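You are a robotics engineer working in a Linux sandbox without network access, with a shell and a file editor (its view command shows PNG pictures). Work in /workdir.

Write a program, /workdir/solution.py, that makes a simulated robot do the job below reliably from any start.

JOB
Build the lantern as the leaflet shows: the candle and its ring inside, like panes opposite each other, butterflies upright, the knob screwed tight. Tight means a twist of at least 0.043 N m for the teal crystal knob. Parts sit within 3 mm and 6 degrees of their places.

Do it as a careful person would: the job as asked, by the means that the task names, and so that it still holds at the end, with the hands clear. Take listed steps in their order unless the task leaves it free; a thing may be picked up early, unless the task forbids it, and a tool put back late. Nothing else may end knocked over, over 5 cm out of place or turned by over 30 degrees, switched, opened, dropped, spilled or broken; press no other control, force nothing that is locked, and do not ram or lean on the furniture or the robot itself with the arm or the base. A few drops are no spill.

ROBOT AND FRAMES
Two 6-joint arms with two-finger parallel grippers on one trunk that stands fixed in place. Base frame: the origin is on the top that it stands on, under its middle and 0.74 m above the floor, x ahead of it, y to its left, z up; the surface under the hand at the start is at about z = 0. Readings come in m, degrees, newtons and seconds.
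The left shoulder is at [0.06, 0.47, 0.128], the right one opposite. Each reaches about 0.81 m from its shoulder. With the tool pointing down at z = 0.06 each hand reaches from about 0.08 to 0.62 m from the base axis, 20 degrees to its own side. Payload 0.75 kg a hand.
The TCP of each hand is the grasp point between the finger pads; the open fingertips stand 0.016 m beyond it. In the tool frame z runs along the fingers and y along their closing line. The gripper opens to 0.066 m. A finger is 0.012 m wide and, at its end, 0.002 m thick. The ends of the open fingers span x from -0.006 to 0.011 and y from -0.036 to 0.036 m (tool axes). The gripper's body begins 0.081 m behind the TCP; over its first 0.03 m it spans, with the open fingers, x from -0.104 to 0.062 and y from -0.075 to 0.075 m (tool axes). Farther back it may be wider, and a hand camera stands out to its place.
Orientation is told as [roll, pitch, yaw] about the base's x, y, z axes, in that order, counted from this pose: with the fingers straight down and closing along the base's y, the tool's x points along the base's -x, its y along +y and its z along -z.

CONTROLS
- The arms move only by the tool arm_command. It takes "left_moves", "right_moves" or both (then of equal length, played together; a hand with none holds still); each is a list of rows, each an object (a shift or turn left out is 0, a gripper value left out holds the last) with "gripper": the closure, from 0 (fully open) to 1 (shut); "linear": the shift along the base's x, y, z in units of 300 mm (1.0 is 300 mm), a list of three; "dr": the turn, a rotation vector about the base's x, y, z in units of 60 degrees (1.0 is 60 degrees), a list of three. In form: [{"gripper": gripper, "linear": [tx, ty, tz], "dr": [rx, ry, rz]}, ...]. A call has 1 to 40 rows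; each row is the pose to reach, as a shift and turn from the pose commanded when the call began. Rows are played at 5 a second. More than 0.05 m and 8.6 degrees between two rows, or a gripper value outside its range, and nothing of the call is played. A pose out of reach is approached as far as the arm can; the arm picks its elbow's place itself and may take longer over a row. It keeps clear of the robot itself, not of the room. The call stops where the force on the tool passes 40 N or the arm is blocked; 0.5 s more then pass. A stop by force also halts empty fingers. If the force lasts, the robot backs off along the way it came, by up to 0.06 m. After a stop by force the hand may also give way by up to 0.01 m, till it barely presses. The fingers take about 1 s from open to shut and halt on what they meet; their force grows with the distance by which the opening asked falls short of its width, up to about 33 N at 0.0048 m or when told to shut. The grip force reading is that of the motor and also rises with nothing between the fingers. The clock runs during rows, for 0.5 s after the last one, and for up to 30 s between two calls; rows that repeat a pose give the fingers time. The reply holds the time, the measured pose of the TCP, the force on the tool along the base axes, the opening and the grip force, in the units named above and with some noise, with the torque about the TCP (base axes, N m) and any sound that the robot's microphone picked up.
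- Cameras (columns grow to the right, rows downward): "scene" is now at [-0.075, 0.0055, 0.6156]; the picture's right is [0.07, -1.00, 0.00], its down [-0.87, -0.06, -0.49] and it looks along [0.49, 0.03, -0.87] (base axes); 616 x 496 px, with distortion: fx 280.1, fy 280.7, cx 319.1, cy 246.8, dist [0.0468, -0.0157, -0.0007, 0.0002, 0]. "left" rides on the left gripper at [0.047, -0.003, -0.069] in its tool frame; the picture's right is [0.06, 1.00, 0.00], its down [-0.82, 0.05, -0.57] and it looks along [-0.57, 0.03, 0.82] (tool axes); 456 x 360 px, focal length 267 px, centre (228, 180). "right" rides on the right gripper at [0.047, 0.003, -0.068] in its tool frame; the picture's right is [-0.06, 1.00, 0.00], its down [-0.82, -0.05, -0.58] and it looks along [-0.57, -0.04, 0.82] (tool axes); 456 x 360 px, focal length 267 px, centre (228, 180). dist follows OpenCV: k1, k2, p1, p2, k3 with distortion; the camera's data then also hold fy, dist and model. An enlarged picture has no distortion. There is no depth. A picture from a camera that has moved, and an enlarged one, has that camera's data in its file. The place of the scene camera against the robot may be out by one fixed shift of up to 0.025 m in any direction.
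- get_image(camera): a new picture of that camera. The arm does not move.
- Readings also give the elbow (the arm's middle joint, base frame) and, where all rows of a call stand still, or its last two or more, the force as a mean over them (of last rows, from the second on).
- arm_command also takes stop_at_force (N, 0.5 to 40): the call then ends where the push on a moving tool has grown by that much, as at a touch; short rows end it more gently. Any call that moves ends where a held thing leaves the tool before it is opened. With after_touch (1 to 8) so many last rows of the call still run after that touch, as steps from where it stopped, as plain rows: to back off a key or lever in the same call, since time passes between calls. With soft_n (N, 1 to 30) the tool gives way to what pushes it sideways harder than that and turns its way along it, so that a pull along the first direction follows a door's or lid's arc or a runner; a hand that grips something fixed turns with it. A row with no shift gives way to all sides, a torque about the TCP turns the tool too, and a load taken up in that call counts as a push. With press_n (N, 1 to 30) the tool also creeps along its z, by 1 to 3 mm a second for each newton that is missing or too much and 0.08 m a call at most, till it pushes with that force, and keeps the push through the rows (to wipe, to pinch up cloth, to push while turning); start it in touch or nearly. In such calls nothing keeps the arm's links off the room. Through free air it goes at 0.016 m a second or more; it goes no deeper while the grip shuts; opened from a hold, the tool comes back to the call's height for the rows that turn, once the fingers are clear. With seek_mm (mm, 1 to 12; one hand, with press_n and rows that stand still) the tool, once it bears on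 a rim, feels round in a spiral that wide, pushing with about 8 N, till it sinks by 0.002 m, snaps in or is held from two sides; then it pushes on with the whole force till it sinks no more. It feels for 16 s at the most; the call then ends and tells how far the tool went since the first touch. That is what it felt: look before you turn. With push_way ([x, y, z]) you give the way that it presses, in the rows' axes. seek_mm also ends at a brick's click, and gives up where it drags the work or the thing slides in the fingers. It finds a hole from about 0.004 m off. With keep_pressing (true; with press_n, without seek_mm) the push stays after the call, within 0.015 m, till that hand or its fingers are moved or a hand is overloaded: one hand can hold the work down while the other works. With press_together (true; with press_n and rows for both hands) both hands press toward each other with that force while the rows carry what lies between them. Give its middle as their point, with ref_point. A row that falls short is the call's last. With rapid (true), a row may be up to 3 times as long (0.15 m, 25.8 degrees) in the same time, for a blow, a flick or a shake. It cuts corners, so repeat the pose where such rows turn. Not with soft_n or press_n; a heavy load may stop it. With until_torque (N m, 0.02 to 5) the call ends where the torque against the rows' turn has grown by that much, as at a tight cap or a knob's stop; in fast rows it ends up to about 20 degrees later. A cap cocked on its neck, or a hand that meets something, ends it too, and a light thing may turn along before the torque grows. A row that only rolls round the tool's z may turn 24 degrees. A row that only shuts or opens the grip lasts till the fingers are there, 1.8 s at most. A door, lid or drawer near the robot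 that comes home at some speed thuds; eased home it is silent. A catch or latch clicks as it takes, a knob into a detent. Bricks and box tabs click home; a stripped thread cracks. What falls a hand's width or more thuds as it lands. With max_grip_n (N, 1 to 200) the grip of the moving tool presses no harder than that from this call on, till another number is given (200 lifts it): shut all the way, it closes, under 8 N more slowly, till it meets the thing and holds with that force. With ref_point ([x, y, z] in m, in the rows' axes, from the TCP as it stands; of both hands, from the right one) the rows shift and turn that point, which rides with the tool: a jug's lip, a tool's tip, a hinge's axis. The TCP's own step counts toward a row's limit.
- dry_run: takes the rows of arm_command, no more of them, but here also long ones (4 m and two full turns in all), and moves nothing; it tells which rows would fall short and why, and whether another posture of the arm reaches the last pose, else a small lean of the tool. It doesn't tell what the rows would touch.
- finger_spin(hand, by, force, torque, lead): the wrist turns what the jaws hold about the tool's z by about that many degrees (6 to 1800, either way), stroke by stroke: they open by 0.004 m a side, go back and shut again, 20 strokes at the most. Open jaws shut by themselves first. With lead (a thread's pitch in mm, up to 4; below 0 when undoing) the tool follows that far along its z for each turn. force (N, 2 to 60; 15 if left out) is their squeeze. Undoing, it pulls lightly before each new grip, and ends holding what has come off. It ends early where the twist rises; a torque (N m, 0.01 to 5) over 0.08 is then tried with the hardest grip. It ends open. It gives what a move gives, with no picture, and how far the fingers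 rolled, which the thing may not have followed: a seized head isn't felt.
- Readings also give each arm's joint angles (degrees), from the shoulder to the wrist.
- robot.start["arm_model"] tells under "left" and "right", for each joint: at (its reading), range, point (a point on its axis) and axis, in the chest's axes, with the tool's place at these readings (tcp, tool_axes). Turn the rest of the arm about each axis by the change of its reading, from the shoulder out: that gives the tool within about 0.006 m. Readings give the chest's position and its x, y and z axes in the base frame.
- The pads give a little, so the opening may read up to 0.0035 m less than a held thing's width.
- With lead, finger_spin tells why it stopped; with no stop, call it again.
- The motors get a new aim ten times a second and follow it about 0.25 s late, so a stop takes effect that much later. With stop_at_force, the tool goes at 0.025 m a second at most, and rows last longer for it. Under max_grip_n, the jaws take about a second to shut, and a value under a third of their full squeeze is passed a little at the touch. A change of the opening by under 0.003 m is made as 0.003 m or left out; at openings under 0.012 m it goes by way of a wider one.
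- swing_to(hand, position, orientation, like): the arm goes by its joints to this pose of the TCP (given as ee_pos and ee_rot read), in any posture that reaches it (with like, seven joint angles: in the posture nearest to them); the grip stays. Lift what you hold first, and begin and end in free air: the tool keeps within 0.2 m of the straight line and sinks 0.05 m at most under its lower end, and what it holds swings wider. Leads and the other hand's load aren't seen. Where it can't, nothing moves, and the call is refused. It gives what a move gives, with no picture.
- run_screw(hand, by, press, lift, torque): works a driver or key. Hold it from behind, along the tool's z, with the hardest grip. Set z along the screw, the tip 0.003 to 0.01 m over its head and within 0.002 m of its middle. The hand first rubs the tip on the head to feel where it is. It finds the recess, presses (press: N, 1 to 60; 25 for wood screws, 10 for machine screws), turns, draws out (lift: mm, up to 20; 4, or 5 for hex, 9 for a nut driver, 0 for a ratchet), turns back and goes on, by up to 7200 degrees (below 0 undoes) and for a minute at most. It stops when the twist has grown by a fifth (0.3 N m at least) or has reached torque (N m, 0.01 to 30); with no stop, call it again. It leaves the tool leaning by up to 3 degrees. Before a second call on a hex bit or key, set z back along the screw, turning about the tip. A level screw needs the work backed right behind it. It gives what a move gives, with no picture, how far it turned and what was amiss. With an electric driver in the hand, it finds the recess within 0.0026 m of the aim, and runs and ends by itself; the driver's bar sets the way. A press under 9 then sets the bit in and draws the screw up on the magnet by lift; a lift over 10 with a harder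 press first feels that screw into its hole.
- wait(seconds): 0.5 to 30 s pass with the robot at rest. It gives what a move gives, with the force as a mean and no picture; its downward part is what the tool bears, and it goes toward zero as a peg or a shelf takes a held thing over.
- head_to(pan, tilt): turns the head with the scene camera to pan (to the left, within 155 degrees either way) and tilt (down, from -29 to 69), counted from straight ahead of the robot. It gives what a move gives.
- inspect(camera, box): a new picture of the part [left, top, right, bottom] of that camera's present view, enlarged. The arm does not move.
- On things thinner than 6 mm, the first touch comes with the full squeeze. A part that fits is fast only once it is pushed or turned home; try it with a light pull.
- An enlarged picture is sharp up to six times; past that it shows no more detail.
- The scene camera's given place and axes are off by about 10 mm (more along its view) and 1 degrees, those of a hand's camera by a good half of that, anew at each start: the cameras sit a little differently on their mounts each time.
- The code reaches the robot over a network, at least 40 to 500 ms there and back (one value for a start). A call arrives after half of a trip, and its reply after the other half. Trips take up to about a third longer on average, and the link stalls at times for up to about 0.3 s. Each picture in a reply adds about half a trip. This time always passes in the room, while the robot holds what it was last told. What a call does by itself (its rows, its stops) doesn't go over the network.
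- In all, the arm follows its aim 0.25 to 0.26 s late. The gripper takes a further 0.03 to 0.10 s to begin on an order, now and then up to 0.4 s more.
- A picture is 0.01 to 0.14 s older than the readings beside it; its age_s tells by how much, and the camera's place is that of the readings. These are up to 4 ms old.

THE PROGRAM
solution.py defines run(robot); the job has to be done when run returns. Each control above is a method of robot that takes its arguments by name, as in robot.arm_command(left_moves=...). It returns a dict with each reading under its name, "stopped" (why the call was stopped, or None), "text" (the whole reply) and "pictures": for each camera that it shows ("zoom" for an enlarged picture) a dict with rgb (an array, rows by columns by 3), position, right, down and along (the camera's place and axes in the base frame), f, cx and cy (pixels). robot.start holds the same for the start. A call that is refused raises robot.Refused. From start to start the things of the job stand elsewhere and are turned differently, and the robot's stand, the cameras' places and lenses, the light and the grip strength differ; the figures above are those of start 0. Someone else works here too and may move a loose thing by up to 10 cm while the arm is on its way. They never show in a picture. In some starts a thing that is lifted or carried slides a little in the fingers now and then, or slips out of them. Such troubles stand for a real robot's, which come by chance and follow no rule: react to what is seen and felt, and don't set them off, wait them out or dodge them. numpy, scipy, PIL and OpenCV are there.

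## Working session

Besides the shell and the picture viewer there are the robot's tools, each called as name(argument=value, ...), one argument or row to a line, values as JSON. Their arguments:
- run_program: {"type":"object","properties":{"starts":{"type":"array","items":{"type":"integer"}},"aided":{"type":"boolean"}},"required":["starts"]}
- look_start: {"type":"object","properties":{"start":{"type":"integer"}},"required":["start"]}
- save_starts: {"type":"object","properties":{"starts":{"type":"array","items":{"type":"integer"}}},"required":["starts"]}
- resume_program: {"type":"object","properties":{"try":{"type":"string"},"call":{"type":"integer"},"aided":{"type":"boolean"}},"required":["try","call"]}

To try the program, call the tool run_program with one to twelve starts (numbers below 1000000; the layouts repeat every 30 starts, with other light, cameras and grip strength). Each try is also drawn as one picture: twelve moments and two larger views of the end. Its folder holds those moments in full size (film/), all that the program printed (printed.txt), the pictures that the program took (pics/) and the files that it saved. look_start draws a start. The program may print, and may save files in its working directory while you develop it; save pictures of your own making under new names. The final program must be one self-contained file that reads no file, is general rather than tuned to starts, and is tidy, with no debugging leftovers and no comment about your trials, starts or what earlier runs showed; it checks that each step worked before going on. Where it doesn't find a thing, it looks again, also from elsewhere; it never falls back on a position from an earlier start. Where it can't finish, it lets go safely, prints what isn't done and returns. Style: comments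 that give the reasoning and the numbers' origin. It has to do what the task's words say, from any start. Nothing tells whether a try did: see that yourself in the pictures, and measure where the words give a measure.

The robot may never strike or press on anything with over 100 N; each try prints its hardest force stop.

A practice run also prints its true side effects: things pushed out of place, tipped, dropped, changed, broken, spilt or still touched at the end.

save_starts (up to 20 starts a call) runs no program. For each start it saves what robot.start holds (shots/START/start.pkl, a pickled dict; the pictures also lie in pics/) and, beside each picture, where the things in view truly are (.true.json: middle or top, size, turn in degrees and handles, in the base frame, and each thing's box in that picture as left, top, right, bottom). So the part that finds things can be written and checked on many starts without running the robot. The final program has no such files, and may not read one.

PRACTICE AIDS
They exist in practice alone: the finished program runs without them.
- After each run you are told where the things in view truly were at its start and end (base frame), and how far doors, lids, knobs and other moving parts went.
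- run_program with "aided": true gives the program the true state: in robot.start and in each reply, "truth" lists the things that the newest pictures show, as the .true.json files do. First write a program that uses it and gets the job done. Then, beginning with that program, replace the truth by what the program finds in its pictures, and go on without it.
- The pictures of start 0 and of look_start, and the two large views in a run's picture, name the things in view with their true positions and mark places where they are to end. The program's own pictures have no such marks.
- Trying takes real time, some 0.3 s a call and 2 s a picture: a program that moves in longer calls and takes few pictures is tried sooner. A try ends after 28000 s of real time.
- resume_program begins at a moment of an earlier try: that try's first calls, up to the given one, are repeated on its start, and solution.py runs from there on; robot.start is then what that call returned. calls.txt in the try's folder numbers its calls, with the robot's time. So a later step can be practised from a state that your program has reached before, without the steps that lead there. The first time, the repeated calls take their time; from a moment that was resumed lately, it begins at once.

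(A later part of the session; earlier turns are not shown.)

```bash
cd /workdir && cat mk.sh && wc -l src/* dev/* && cat src/a_geom.py src/b_shapes.py
```

```text
#!/bin/bash
cd /workdir; cat "$@" > solution.py
  171 src/a_geom.py
   73 src/b_shapes.py
  158 src/c_vision.py
  216 src/d_arm.py
  173 src/e_bench.py
  158 src/f_find.py
   34 dev/basefit0.py
   62 dev/cal0.py
   60 dev/ctl0.py
   31 dev/dbg.py
   96 dev/lib0.py
  191 dev/lib1.py
  251 dev/lib2.py
   18 dev/meas.py
   13 dev/mont.py
   17 dev/plot.py
    7 dev/sv.py
   24 dev/vt.py
 1753 total
"""Builds the butterfly lantern in the leaflet's order: base, candle, ring, posts, panes, roof, knob.

The parts fit within about 1.5 mm, while the arms' readings are off by ten times that. So the arms
first calibrate themselves on pictures of the lantern's base. Things are then found by matching the
edges of their known shapes in the hand cameras' pictures, and each part is measured again in the
hand, by the other hand's camera, before and while it goes in.

Lengths are in metres and angles in radians; a pose is a 4 x 4 matrix in the base frame.
"""
import itertools

import cv2
import numpy as np
from scipy.optimize import least_squares
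from scipy.spatial import ConvexHull
from scipy.spatial.transform import Rotation

MM = 0.001
DEG = np.pi / 180
X, Y, Z = 0, 1, 2


class Trouble(Exception):
    """A step did not go as planned; the caller looks again and tries anew."""


# ---------------------------------------------------------------------------------------- poses

def shift(x=0.0, y=0.0, z=0.0):
    pose = np.eye(4)
    pose[:3, 3] = x, y, z
    return pose


def turn(axis, angle):
    i, j = (axis + 1) % 3, (axis + 2) % 3
    pose = np.eye(4)
    pose[i, i] = pose[j, j] = np.cos(angle)
    pose[j, i] = np.sin(angle)
    pose[i, j] = -pose[j, i]
    return pose


def motion(six):
    """The pose given by a shift and a rotation vector."""
    pose = shift(*six[:3])
    pose[:3, :3] = cv2.Rodrigues(np.array(six[3:], float))[0]
    return pose


def inverse(pose):
    result = shift(*(-pose[:3, 3] @ pose[:3, :3]))
    result[:3, :3] = pose[:3, :3].T
    return result


def apply(pose, points):
    return np.asarray(points) @ pose[:3, :3].T + pose[:3, 3]


def raised(pose, height):
    return shift(z=height) @ pose


def heading(pose):
    return np.arctan2(pose[Y, X], pose[X, X])


def difference(start, end):
    """The shift and the rotation vector, in base axes, that lead from one pose to another."""
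    rotation = Rotation.from_matrix(end[:3, :3] @ start[:3, :3].T)
    return np.r_[end[:3, 3] - start[:3, 3], rotation.as_rotvec()]


def apart(start, end):
    """The distance and the angle between two poses."""
    return np.linalg.norm(difference(start, end).reshape(2, 3), axis=1)


def straight(start, end, length, angle=7 * DEG):
    """Evenly spaced poses after start up to end, at most that length and angle apart."""
    count = int(max(apart(start, end) / (length, angle))) + 1
    origin, whole = shift(*start[:3, 3]), difference(start, end)
    return [origin @ motion(whole * k / count) @ inverse(origin) @ start for k in range(1, count + 1)]


def pointing(yaw, tilt):
    """The tool's attitude: fingers down, leaning by tilt so that they point towards yaw."""
    return turn(Z, yaw) @ turn(Y, np.pi - tilt)


# --------------------------------------------------------------------------------------- solids

def points_along(a, b, spacing):
    count = int(np.linalg.norm(b - a) / spacing) + 1
    return a + (np.arange(count)[:, None] + 0.5) / count * (b - a)


class Solid:
    """A convex body, as points along its edges and the planes of its faces (outside is positive)."""

    def __init__(self, points, planes, edges=()):
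        self.points, self.planes, self.edges = points, planes, edges
        self.low, self.high = points.min(0), points.max(0)

    def at(self, pose):
        return Solid(apply(pose, self.points), self.planes @ inverse(pose))

    def distance(self, points):
        """How far outside the points are at least."""
        return (self.planes[:, :3] @ points.T + self.planes[:, 3:]).max(0)

    def entry(self, eye, rays):
        """The multiple of each ray at which it enters the body; infinite where it misses."""
        rate = self.planes[:, :3] @ rays.T + 1e-12
        at = -(self.planes[:, :3] @ eye + self.planes[:, 3])[:, None] / rate
        first = np.where(rate < 0, at, -np.inf).max(0)
        last = np.where(rate > 0, at, np.inf).min(0)
        return np.where((first < last) & (first > 0), first, np.inf)


def hull(*outlines, spacing=8 * MM):
    """The solid that just encloses the outlines; its edges hold both ends and both faces' normals."""
    corners = np.vstack(outlines)
    shell = ConvexHull(corners)
    edges = []
    for face, neighbours in enumerate(shell.neighbors):
        for k, other in enumerate(neighbours):
            normals = shell.equations[[face, other], :3]
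            if other > face and normals[0] @ normals[1] < 0.9999:
                edges.append((*corners[np.delete(shell.simplices[face], k)], *normals))
    points = np.vstack([corners] + [points_along(a, b, spacing) for a, b, _, _ in edges])
    return Solid(points, np.unique(shell.equations.round(7), axis=0), edges)


def oblong(length, width, z, x=0, y=0):
    """A level rectangle, given in mm."""
    signs = (1, 1), (-1, 1), (-1, -1), (1, -1)
    return np.array([(x + i * length / 2, y + j * width / 2, z) for i, j in signs]) * MM


def square(width, z, x=0, y=0):
    return oblong(width, width, z, x, y)


def circle(width, z, sides=32):
    """A level regular polygon, given in mm across its flats."""
    angles = (np.arange(sides) + 0.5) * 2 * np.pi / sides
    radius = width / 2 / np.cos(np.pi / sides)
    return np.c_[radius * np.cos(angles), radius * np.sin(angles), np.full(sides, z)] * MM


def block(length, width, low, high, x=0, y=0, **options):
    return hull(oblong(length, width, low, x, y), oblong(length, width, high, x, y), **options)


def rod(width, low, high, sides=32, **options):
    return hull(circle(width, low, sides), circle(width, high, sides), **options)


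def gap(these, those, enough=30 * MM):
    """The clearance between two groups of solids, up to `enough`; negative where they overlap."""
    if not these or not those:
        return enough
    low, high = np.array([b.low for b in those]), np.array([b.high for b in those])
    for a in these:
        boxes_apart = np.maximum(low - a.high, a.low - high).max(1)
        for k in np.flatnonzero(boxes_apart < enough):
            b = those[k]
            enough = min(enough, max(boxes_apart[k], min(a.distance(b.points).min(), b.distance(a.points).min())))
    return enough


# ------------------------------------------------------------------------------------- the kit

class Shape:
    """What a kind of thing looks like. Its origin is the middle of its foot, its z its upright axis.

    marks are closed outlines on its upward faces (holes, rims); edges lower than seen_above are too
    ragged or too shaded to go by. folds is how many turns about z leave it unchanged.
    """

    def __init__(self, name, solids, marks=(), seen_above=-1.0, folds=4, spacing=4 * MM):
        self.name, self.solids, self.folds = name, solids, folds
        self.height = max(solid.high[Z] for solid in solids)
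        self.radius = max(np.linalg.norm(solid.points - self.middle(), axis=1).max() for solid in solids)
        up = np.array([0.0, 0.0, 1.0])
        edges = [edge for solid in solids for edge in solid.edges]
        edges += [(a, b, up, up) for mark in marks for a, b in zip(mark, np.roll(mark, 1, 0))]
        samples = np.array([(point, (b - a) / np.linalg.norm(b - a), one, other) for a, b, one, other in edges
                            for point in points_along(a, b, spacing) if point[Z] > seen_above])
        self.points, self.tangents, self.normals = samples[:, 0], samples[:, 1], samples[:, 2:]
        # Facets that meet at under 15 degrees stand for a round face, which shows only its contour.
        agreement = (self.normals[:, 0] * self.normals[:, 1]).sum(1)
        self.smooth = (agreement > np.cos(15 * DEG)) & (agreement < 1)

    def middle(self, pose=np.eye(4)):
        return apply(pose, (0, 0, self.height / 2))

    def at(self, pose):
        return [solid.at(pose) for solid in self.solids]

    def twins(self, pose):
        """All the poses in which it is just as in this one."""
        return [pose @ turn(Z, 2 * np.pi * k / self.folds) for k in range(self.folds)]

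    def edges(self, pose, eye):
        """The edge points that show from the eye, and the edges' directions there."""
        eye = apply(inverse(pose), eye)
        front = np.einsum('ijk,ik->ij', self.normals, eye - self.points) > 0
        shown = np.flatnonzero(front.any(1) & ~(self.smooth & front.all(1)))
        if len(self.solids) > 1:
            for solid in self.solids:
                shown = shown[solid.entry(eye, self.points[shown] - eye) > 0.995]
        return apply(pose, self.points[shown]), self.tangents[shown] @ pose[:3, :3].T


def lying(shape, axis_height, axis=Y):
    """The pose of a shape on its side, with its middle over the origin."""
    return shift(z=axis_height * MM) @ turn(axis, np.pi / 2) @ shift(z=-shape.height / 2)


# Sizes in mm, measured on close-up pictures of the kit. 24 folds stand for a round thing.
CORNERS = [(x, y) for x in (44, -44) for y in (44, -44)]
SLOTS = -72, -24, 24, 72
BASE = Shape('base', [block(114, 114, 0, 20), rod(48, 20, 26)],
             [square(10.5, 20, x, y) for x, y in CORNERS] + [circle(42, 26)], seen_above=19.5 * MM)
CANDLE = Shape('candle', [rod(38, 0, 52), hull(circle(3, 52, 4), circle(6, 61, 4), circle(1, 73, 4))], folds=24)
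RING = Shape('ring', [rod(48, 0, 12)], [circle(40, 12)], seen_above=11.5 * MM, folds=24)
POST = Shape('post', [block(9.3, 9.3, 0, 13), block(16, 16, 13, 120),
                      hull(square(6.3, 120), square(6.3, 124), square(2, 129.5))])
PANE = Shape('pane', [block(78, 3, 0, 104)], folds=2)
ROOF = Shape('roof', [block(114, 114, 0, 6), hull(square(75, 6), square(32, 25)), block(32, 32, 25, 39.5),
                      rod(5.5, 39.5, 50, sides=4)], [square(7.6, 6, x, y) for x, y in CORNERS], seen_above=5.5 * MM)
KNOB = Shape('knob', [rod(20, 0, 12), hull(circle(14, 12, 8), circle(27, 18.5, 8), circle(27, 28.5, 8),
                                           circle(14, 34, 8))], folds=8)
POST_RACK = Shape('post rack', [block(190, 50, 0, 22)], [square(10.5, 22, x) for x in SLOTS],
                  seen_above=21.5 * MM, folds=2)
PANE_RACK = Shape('pane rack', [block(190, 100, 0, 24)], [oblong(4, 80, 24, x) for x in SLOTS],
                  seen_above=23.5 * MM, folds=2, spacing=6 * MM)
BOARD = Shape('board', [block(320, 640, 0, 8, spacing=20 * MM)], seen_above=7.5 * MM, folds=2, spacing=10 * MM)

# The ways in which a thing can rest on a level top, other than upright.
ON_ITS_SIDE = {CANDLE: lying(CANDLE, 19), POST: lying(POST, 8), KNOB: lying(KNOB, 13.5), PANE: lying(PANE, 1.5, X)}
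```

```bash
cd /workdir && cat src/c_vision.py src/d_arm.py
```

```text
# --------------------------------------------------------------------------------------- vision

DIRECTIONS = 8  # edge directions told apart in a coarse search


class View:
    """A hand camera's picture, the camera's true pose and the solids of the arms at that moment."""

    def __init__(self, picture, camera, arms=()):
        self.rgb, self.f = picture['rgb'], picture['f']
        self.centre = np.array([picture['cx'], picture['cy']]) - 0.5  # pixel k spans k to k + 1
        self.size = np.array(self.rgb.shape[1::-1])
        self.camera, self.eye, self.arms = camera, camera[:3, 3], list(arms)
        # A root lifts the edges of dark things; the blur calms the grain.
        self.image = cv2.GaussianBlur(16 * np.sqrt(self.rgb.astype(np.float32) + 16), (0, 0), 0.9)
        self.slope_x, self.slope_y = (cv2.Sobel(self.image, -1, *order, scale=1 / 8) for order in ((1, 0), (0, 1)))
        self.slope = np.sqrt((self.slope_x ** 2 + self.slope_y ** 2).mean(2))
        # The flattest third of a picture shows only grain; an edge stands well above that.
        self.faint = 0.5 + 2.5 * np.percentile(self.slope, 33)
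        self.free = None

    def project(self, points):
        """Pixels and depths of points."""
        local = (points - self.eye) @ self.camera[:3, :3]
        depth = np.maximum(local[..., Z], 1 * MM)
        return self.centre + self.f * local[..., :2] / depth[..., None], depth

    def hide(self, solids):
        """Notes how far each pixel sees before it meets an arm or one of these solids."""
        free = np.full(self.size[::-1] // 2, 9, np.float32)
        for solid in self.arms + solids:
            pixels = self.project(solid.points)[0] / 2
            (left, top), (right, bottom) = np.clip([pixels.min(0), pixels.max(0) + 1], 0, self.size // 2).astype(int)
            grid = np.mgrid[top:bottom, left:right][::-1].reshape(2, -1).T
            rays = np.c_[(2 * grid + 0.5 - self.centre) / self.f, np.ones(len(grid))] @ self.camera[:3, :3].T
            patch = free[top:bottom, left:right]
            np.minimum(patch, solid.entry(self.eye, rays).reshape(patch.shape), out=patch)
        free[[0, -1]] = free[:, [0, -1]] = 0
        self.free = cv2.erode(free, np.ones((3, 3))).repeat(2, 0).repeat(2, 1)

    def index(self, pixels):
        """Flat indices of pixels; those outside the picture go to its border, which sees nothing."""
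        whole = np.clip(pixels + 0.5, 0, self.size - 1).astype(np.int32)
        return whole[..., Y] * self.size[X] + whole[..., X]

    def sees(self, points):
        pixels, depth = self.project(points)
        return self.free.ravel()[self.index(pixels)] > depth - 8 * MM

    def edge_maps(self, slack):
        """For each direction, how surely an edge runs within slack pixels, less what clutter gives."""
        doubled = np.arctan2(2 * (self.slope_x * self.slope_y).sum(2), (self.slope_x ** 2 - self.slope_y ** 2).sum(2))
        rows, columns = np.indices(doubled.shape, np.float32)
        across, down = np.cos(doubled / 2), np.sin(doubled / 2)
        sure = self.slope ** 2 / (self.slope ** 2 + np.float32(self.faint) ** 2 * 2)
        for side in (1, -1):
            sure *= self.slope >= cv2.remap(self.slope, columns + side * across, rows + side * down, cv2.INTER_LINEAR)
        disc = cv2.getStructuringElement(cv2.MORPH_ELLIPSE, (2 * slack + 1,) * 2)
        maps = []
        for k in range(DIRECTIONS):
            aligned = ((1 + np.cos(doubled - np.float32(2 * np.pi * k / DIRECTIONS))) / 2) ** 4
            near = cv2.GaussianBlur(cv2.dilate(sure * aligned, disc), (0, 0), slack / 2)
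            maps.append(near - 0.6 * cv2.blur(near, (12 * slack + 1,) * 2))
        return np.array(maps).reshape(DIRECTIONS, -1)

    def outline(self, points, tangents):
        """Pixels, depths and the unit normals in the picture of edge points."""
        pixels, depth = self.project(points)
        run = self.project(points + 0.1 * MM * tangents)[0] - pixels
        return pixels, depth, np.c_[-run[:, Y], run[:, X]] / (np.linalg.norm(run, axis=1, keepdims=True) + 1e-9)

    def nearest_edges(self, pixels, normals, reach):
        """How far along each normal the likeliest edge lies, and how sure it is (0 to 1)."""
        steps = np.arange(-2 * reach, 2 * reach + 0.1, 0.5)
        spots = (pixels[:, None] + normals[:, None] * steps[:, None]).astype(np.float32)
        slope_x, slope_y = (cv2.remap(slope, spots, None, cv2.INTER_CUBIC) for slope in (self.slope_x, self.slope_y))
        nx, ny = normals.T[:, :, None, None]
        across = np.sqrt(((slope_x * nx + slope_y * ny) ** 2).mean(2))
        along = np.sqrt(((slope_x * ny - slope_y * nx) ** 2).mean(2))[:, 1:-1]
        before, here, after = across[:, :-2], across[:, 1:-1], across[:, 2:]
        strength = np.maximum(here - along, 0) * (here > before) * (here >= after)
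        best = np.arange(len(pixels)), (np.sqrt(strength) * np.exp(-0.5 * (steps[1:-1] / reach) ** 2)).argmax(1)
        vertex = (after - before)[best] / (2 * np.maximum((2 * here - before - after)[best], 1e-6))
        sure = strength[best] ** 2 / (strength[best] ** 2 + (self.faint / 2) ** 2)
        return steps[1:-1][best[1]] + 0.5 * np.clip(vertex, -1, 1), sure


def scan(shape, poses, shifts, views, slack):
    """Scores each pose, moved by each of the shifts, by how much of its outline lies near edges."""
    matched, seen = np.zeros((2, len(poses), len(shifts)))
    middles = np.array([shape.middle(pose) for pose in poses])
    for view in views:
        centres, distances = view.project(middles)
        margin = (shape.radius * view.f / np.maximum(distances, 50 * MM))[:, None]
        in_sight = np.flatnonzero(((centres > -margin) & (centres < view.size + margin)).all(1))
        if not len(in_sight):
            continue
        maps = view.edge_maps(int(np.clip(slack * view.f / np.median(distances[in_sight]) + 0.5, 1, 6)))
        for k in in_sight:
            points, tangents = shape.edges(poses[k], view.eye)
            few = slice(None, None, len(points) // 70 + 1)
            pixels, depth, normals = view.outline(points[few], tangents[few])
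            direction = np.round(np.arctan2(normals[:, Y], normals[:, X]) / np.pi * DIRECTIONS).astype(int)
            # A short shift of the thing moves each point's picture in inverse proportion to its depth.
            moves = view.project(middles[k] + shifts)[0] - centres[k]
            index = view.index(pixels + moves[:, None] * (distances[k] / depth)[:, None])
            open_to_view = view.free.ravel()[index] > depth - 8 * MM
            matched[k] += (maps[direction % DIRECTIONS, index] * open_to_view).sum(1)
            seen[k] += open_to_view.sum(1)
    # The added count keeps a pose that hardly shows from winning by chance.
    return matched / (seen + 20)


def fit(shape, pose, views, frame, spread, reach=2 * MM):
    """Draws a pose onto the edges in the views. Returns it with the share of its outline that is met.

    spread is how far the pose may be expected to shift along, and turn about, the frame's axes.
    """
    def posed(change):
        return frame @ motion(change * spread) @ inverse(frame) @ pose

    change = np.zeros(6)
    for width in (reach, reach, reach / 2, 0.5 * MM, 0.5 * MM):
        current = posed(change)
        nudges = [posed(change + 0.01 * unit) @ inverse(current) for unit in np.eye(6)]
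        found = []
        for view in views:
            points, tangents = shape.edges(current, view.eye)
            shown = view.sees(points)
            if shown.sum() < 8:
                continue
            pixels, depth, normals = view.outline(points[shown], tangents[shown])
            scale = view.f / np.median(depth)
            offsets, sure = view.nearest_edges(pixels, normals, max(width * scale, 1.2))
            rates = [((view.project(apply(nudge, points[shown]))[0] - pixels) * normals).sum(1) / 0.01
                     for nudge in nudges]
            # An edge is placed to a third of a pixel, and the shapes are true to a quarter of a mm.
            found.append(np.c_[np.c_[np.transpose(rates), offsets] / np.hypot(0.35, width / 2 * scale), sure])
        if not found:
            return pose, 0.0
        found = np.vstack(found)
        rates, offsets, sure = found[:, :6], found[:, 6], found[:, 7]
        step = np.zeros(6)
        for _ in range(6):
            # Neighbouring points err alike, so four of them count as one; outliers fade (Cauchy).
            weighted = rates.T * sure / 4 / (1 + (offsets - rates @ step) ** 2)
            step = np.linalg.solve(weighted @ rates + np.eye(6), weighted @ offsets - change)
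        change = change + step
    met = sure * (np.abs(offsets - rates @ step) < 2.5)
    return posed(change), met.sum() / (len(met) + 8)


def grid(half, pitch, first=(1, 0, 0), second=(0, 1, 0)):
    """Shifts that cover a square, spanned by two directions."""
    steps = np.arange(-round(half / pitch), round(half / pitch) + 1) * pitch
    return np.array(list(itertools.product(steps, steps))) @ np.array([first, second], float)


# ----------------------------------------------------------------------------------------- arms

# Links, from robot.start["arm_model"]. The elbow sits 59.55 mm ahead of the upper arm's axis.
UPPER_ARM, UPPER_BEND = np.hypot(0.05955, 0.3), np.arctan2(0.05955, 0.3)
FOREARM, WRIST_TO_TCP = 0.3, 0.1998
# Waist, shoulder, elbow, forearm roll, wrist pitch, wrist roll. Narrower than the joints' ranges: a
# stretched arm reads nearly the 40 N that stop a call, and a straight wrist is a singularity.
LOWEST = np.array([-110, -45, 38, -150, 14, -170]) * DEG
HIGHEST = np.array([110, 66, 160, 150, 122, 170]) * DEG
FULLY_OPEN = 66 * MM

# The hand in tool axes (mm), from pictures of one hand by the other. All but the fingers, which
# have to work close to things, are drawn 5 mm too large.
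FINGERS = {side: hull(*(oblong(width, thickness, z, y=side * (inside + thickness / 2))
                        for width, thickness, z, inside in ((12, 2, 16, 0), (58, 24, -25, 1),
                                                            (50, 29, -42, 2), (46, 27, -80, 3))), spacing=6 * MM)
           for side in (1, -1)}
HAND = [block(68, 160, -108, -75, x=-1), block(40, 30, -99, -65, x=47), block(90, 58, -143, -87, x=-78),
        block(70, 50, -135, -100, x=-11), rod(90, -230, -125, sides=8, spacing=15 * MM)]
FOREARM_LINK = rod(70, -30, 330, sides=6, spacing=20 * MM)

# How wrong the readings may be, as spreads: six joint offsets, the sag of shoulder and elbow under
# their load, the pose of the arm's foot and that of the camera on the hand.
ERROR_SPREAD = np.r_[[1.5 * DEG] * 6, [2 * DEG] * 2, [7 * MM] * 3, [0.7 * DEG] * 3, [5 * MM] * 3, [0.5 * DEG] * 3]


def weight_on(joints):
    """The arm's weight about the shoulder and the elbow, in kg m, by rough link masses."""
    _, shoulder, elbow, roll, pitch, _ = joints
    slope = shoulder + elbow
    hand = np.sin(slope) * np.cos(pitch) + np.cos(slope) * np.sin(pitch) * np.cos(roll)
    about_elbow = 1.3 * FOREARM * np.sin(slope) + 0.08 * hand
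    return np.array([about_elbow + 2.2 * UPPER_ARM * np.sin(shoulder + UPPER_BEND), about_elbow])


class Arm:
    """One arm with its gripper and camera. Poses going in and out are true ones, not readings."""

    def __init__(self, robot, side, readings):
        self.robot, self.side, self.readings = robot, side, readings
        self.sign = 1 if side == 'left' else -1
        self.shoulder = shift(0.06, 0.47 * self.sign, 0.128)
        self.rest = shift(0.27, 0.34 * self.sign, 0.28) @ pointing(-30 * DEG * self.sign, 0)
        self.commanded = self.read_pose()
        picture = readings['pictures'][side]
        camera = shift(*picture['position'])
        axes = np.transpose([picture[axis] for axis in ('right', 'down', 'along')])
        camera[:3, :3] = Rotation.from_matrix(axes).as_matrix()
        self.mount = inverse(self.commanded) @ camera
        self.errors = np.zeros(len(ERROR_SPREAD))
        self.learnt_lag = np.zeros((2, 6))  # for each joint, when rising and when falling
        self.load = None  # the thing in the hand
        self.in_hand = None  # its pose in tool axes

    def reading(self, name):
        return self.readings[f'{self.side}_{name}']

    def read_pose(self):
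        pose = shift(*self.reading('ee_pos'))
        pose[:3, :3] = Rotation.from_euler('xyz', self.reading('ee_rot'), degrees=True).as_matrix()
        return pose @ pointing(0, 0)

    def elbow_at(self, joints):
        return self.shoulder @ turn(Z, joints[0]) @ turn(Y, joints[1]) @ shift(0.05955, 0, 0.3) @ turn(Y, joints[2])

    def forward(self, joints):
        """The tool's pose on a flawless arm."""
        return (self.elbow_at(joints) @ shift(z=FOREARM) @ turn(Z, joints[3]) @ turn(Y, joints[4])
                @ turn(Z, joints[5]) @ shift(z=WRIST_TO_TCP))

    def backward(self, pose):
        """The joints of a flawless arm, elbow up; a pose out of reach gives a straight arm."""
        x, y, z = apply(pose, (0, 0, -WRIST_TO_TCP)) - self.shoulder[:3, 3]
        cosine = (x * x + y * y + z * z - UPPER_ARM ** 2 - FOREARM ** 2) / (2 * UPPER_ARM * FOREARM)
        bend = np.arccos(np.clip(cosine, -1, 1))
        waist, elbow = np.arctan2(y, x), bend + UPPER_BEND
        shoulder = (np.arctan2(np.hypot(x, y), z) - UPPER_BEND
                    - np.arctan2(FOREARM * np.sin(bend), UPPER_ARM + FOREARM * np.cos(bend)))
        wrist = turn(Y, -shoulder - elbow) @ turn(Z, -waist) @ pose
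        return np.array([waist, shoulder, elbow, np.arctan2(wrist[Y, Z], wrist[X, Z]),
                         np.arccos(np.clip(wrist[Z, Z], -1, 1)), np.arctan2(wrist[Z, Y], -wrist[Z, X])])

    @property
    def joints(self):
        """The joint readings, worked back from the tool's pose, which is read more finely."""
        return self.backward(self.read_pose())

    def misreading(self, joints):
        return self.errors[:6] + np.r_[0, self.errors[6:8] * weight_on(joints), 0, 0, 0]

    def tool_at(self, joints):
        foot = self.shoulder @ motion(self.errors[8:14]) @ inverse(self.shoulder)
        return foot @ self.forward(joints + self.misreading(joints))

    def joints_for(self, tool):
        true = self.backward(self.shoulder @ inverse(self.shoulder @ motion(self.errors[8:14])) @ tool)
        return true - self.misreading(true - self.misreading(true))

    @property
    def tool(self):
        return self.tool_at(self.joints)

    def camera_on(self, tool):
        return tool @ self.mount @ motion(self.errors[14:])

    @staticmethod
    def allows(joints):
        """Within limits, and not leaning out past its own foot, where there may be a wall."""
        leans_out = -0.3 * np.sin(joints[1]) * abs(np.sin(joints[0]))
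        return bool((joints > LOWEST).all() and (joints < HIGHEST).all() and leans_out < 70 * MM)

    def reaches(self, tool):
        return self.allows(self.joints_for(tool))

    def bearing(self, point):
        """The yaw at which the arm faces a point."""
        return np.arctan2(point[Y] - self.shoulder[Y, 3], point[X] - self.shoulder[X, 3])

    def solids(self, joints=None, opening=None, loaded=False):
        """Fingers, hand and forearm in that posture (or as they are), with the load if asked."""
        joints = self.joints if joints is None else joints
        opening = self.reading('opening') if opening is None else opening
        tool = self.tool_at(joints)
        solids = [finger.at(tool @ shift(y=side * opening / 2)) for side, finger in FINGERS.items()]
        solids += [solid.at(tool) for solid in HAND] + [FOREARM_LINK.at(self.elbow_at(joints))]
        return solids + (self.load.shape.at(tool @ self.in_hand) if loaded and self.load else [])

    def take_note(self, reply):
        self.readings.update(reply)
        if reply['stopped']:
            self.commanded = self.read_pose()
        return reply['stopped']

    def start(self):
        """Rows count from the commanded pose, which no reading tells; a swing makes it known."""
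        self.commanded = raised(self.read_pose(), 20 * MM)
        angles = Rotation.from_matrix((self.commanded @ pointing(0, 0))[:3, :3]).as_euler('xyz', degrees=True)
        self.take_note(self.robot.swing_to(hand=self.side, position=self.commanded[:3, 3].tolist(),
                                           orientation=angles.tolist()))

    def play(self, poses, opening=None, **options):
        """Commands these poses in turn. Returns why the arm stopped short, or None."""
        rows = []
        for pose in poses:
            rows += straight(rows[-1] if rows else self.commanded, pose, 48 * MM, 8.4 * DEG)
        # Twenty rows turn by less than half a circle, so their rotation vectors stay unambiguous.
        for first in range(0, len(rows), 20):
            steps = [difference(self.commanded, pose) for pose in rows[first:first + 20]]
            grip = {} if opening is None else {'gripper': float(np.clip(1 - opening / FULLY_OPEN, 0, 1))}
            moves = [dict(linear=(step[:3] / 0.3).tolist(), dr=(step[3:] / (60 * DEG)).tolist(), **grip)
                     for step in steps]
            reply = self.robot.arm_command(**{f'{self.side}_moves': moves}, **options)
            self.commanded = rows[first:first + 20][-1]
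            if self.take_note(reply):
                return reply['stopped']
        return None

    def lag(self, joints, way):
        """How far each joint comes to rest above its command, having moved that way (1 up, -1 down).

        Friction holds a joint short of its command. At the shoulder it cancels the arm's weight on
        the way forward and adds to it on the way back, by as much as 20 mm at the tool.
        """
        rising = np.array([-0.1, 0, -0.3, -0.15, -0.15, -0.1]) * DEG
        falling = np.array([0.1, 0.9 + 2.2 * weight_on(joints)[0], 0.3, 0.15, 0.15, 0.1]) * DEG
        return (1 + way) / 2 * (rising + self.learnt_lag[0]) + (1 - way) / 2 * (falling + self.learnt_lag[1])

    def follow(self, postures, free=True, opening=None):
        """Moves through these joint readings. A move that ends in free air refines the lags."""
        ways = np.clip(np.diff([self.joints, *postures], axis=0) / (0.08 * DEG), -1, 1)
        stopped = self.play([self.forward(joints - self.lag(joints, way)) for joints, way in zip(postures, ways)],
                            opening)
        if stopped:
            raise Trouble(f'the {self.side} arm {stopped}')
        if free:
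            miss = np.clip(self.joints - postures[-1], -0.8 * DEG, 0.8 * DEG)
            self.learnt_lag += 0.6 * miss * np.clip([1 + ways[-1], 1 - ways[-1]], 0, 1)

    def line(self, goal, pace=20 * MM, **options):
        """Moves the tool straight to a pose, by `pace` in each row."""
        postures = [self.joints_for(tool) for tool in straight(self.tool, goal, pace)]
        if not ((postures > LOWEST - 4 * DEG) & (postures < HIGHEST + 4 * DEG)).all():
            raise Trouble(f'the {self.side} arm cannot go there in a straight line')
        self.follow(postures, **options)

    def settle(self, goal, within=1 * MM, tries=3):
        """Repeats a short move until the tool is there; height counts half, as it scatters most."""
        for _ in range(tries):
            miss = difference(self.tool, goal)
            if np.linalg.norm(miss[:3] * (1, 1, 0.5)) < within and np.linalg.norm(miss[3:]) < 1 * DEG:
                return
            self.line(goal)

    def grip(self, opening, force=200):
        """Opens or shuts the fingers, and returns the opening they came to."""
        stopped = self.play([self.commanded], opening, max_grip_n=force)
        if stopped:
            raise Trouble(f'the {self.side} gripper {stopped}')
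        return self.reading('opening')

    def photograph(self, points=None):
        """A picture, enlarged as far as still shows the points, and the camera's pose."""
        camera = self.camera_on(self.tool)
        whole = self.robot.start['pictures'][self.side]
        size = np.array(whole['rgb'].shape[1::-1])
        if points is not None:
            local = apply(inverse(camera), points)
            pixels = np.clip(size / 2 + whole['f'] * local[:, :2] / np.maximum(local[:, 2:], 10 * MM), 0, size)
            half = size / 2 * max(*np.ptp(pixels, axis=0) / size, 0.2)
            if half[X] < 0.48 * size[X]:
                middle = np.clip((pixels.min(0) + pixels.max(0)) / 2, half, size - half)
                box = np.clip([middle - half, middle + half], 0, size).ravel().tolist()
                return self.robot.inspect(camera=self.side, box=box)['pictures']['zoom'], camera
        return self.robot.get_image(camera=self.side)['pictures'][self.side], camera
```

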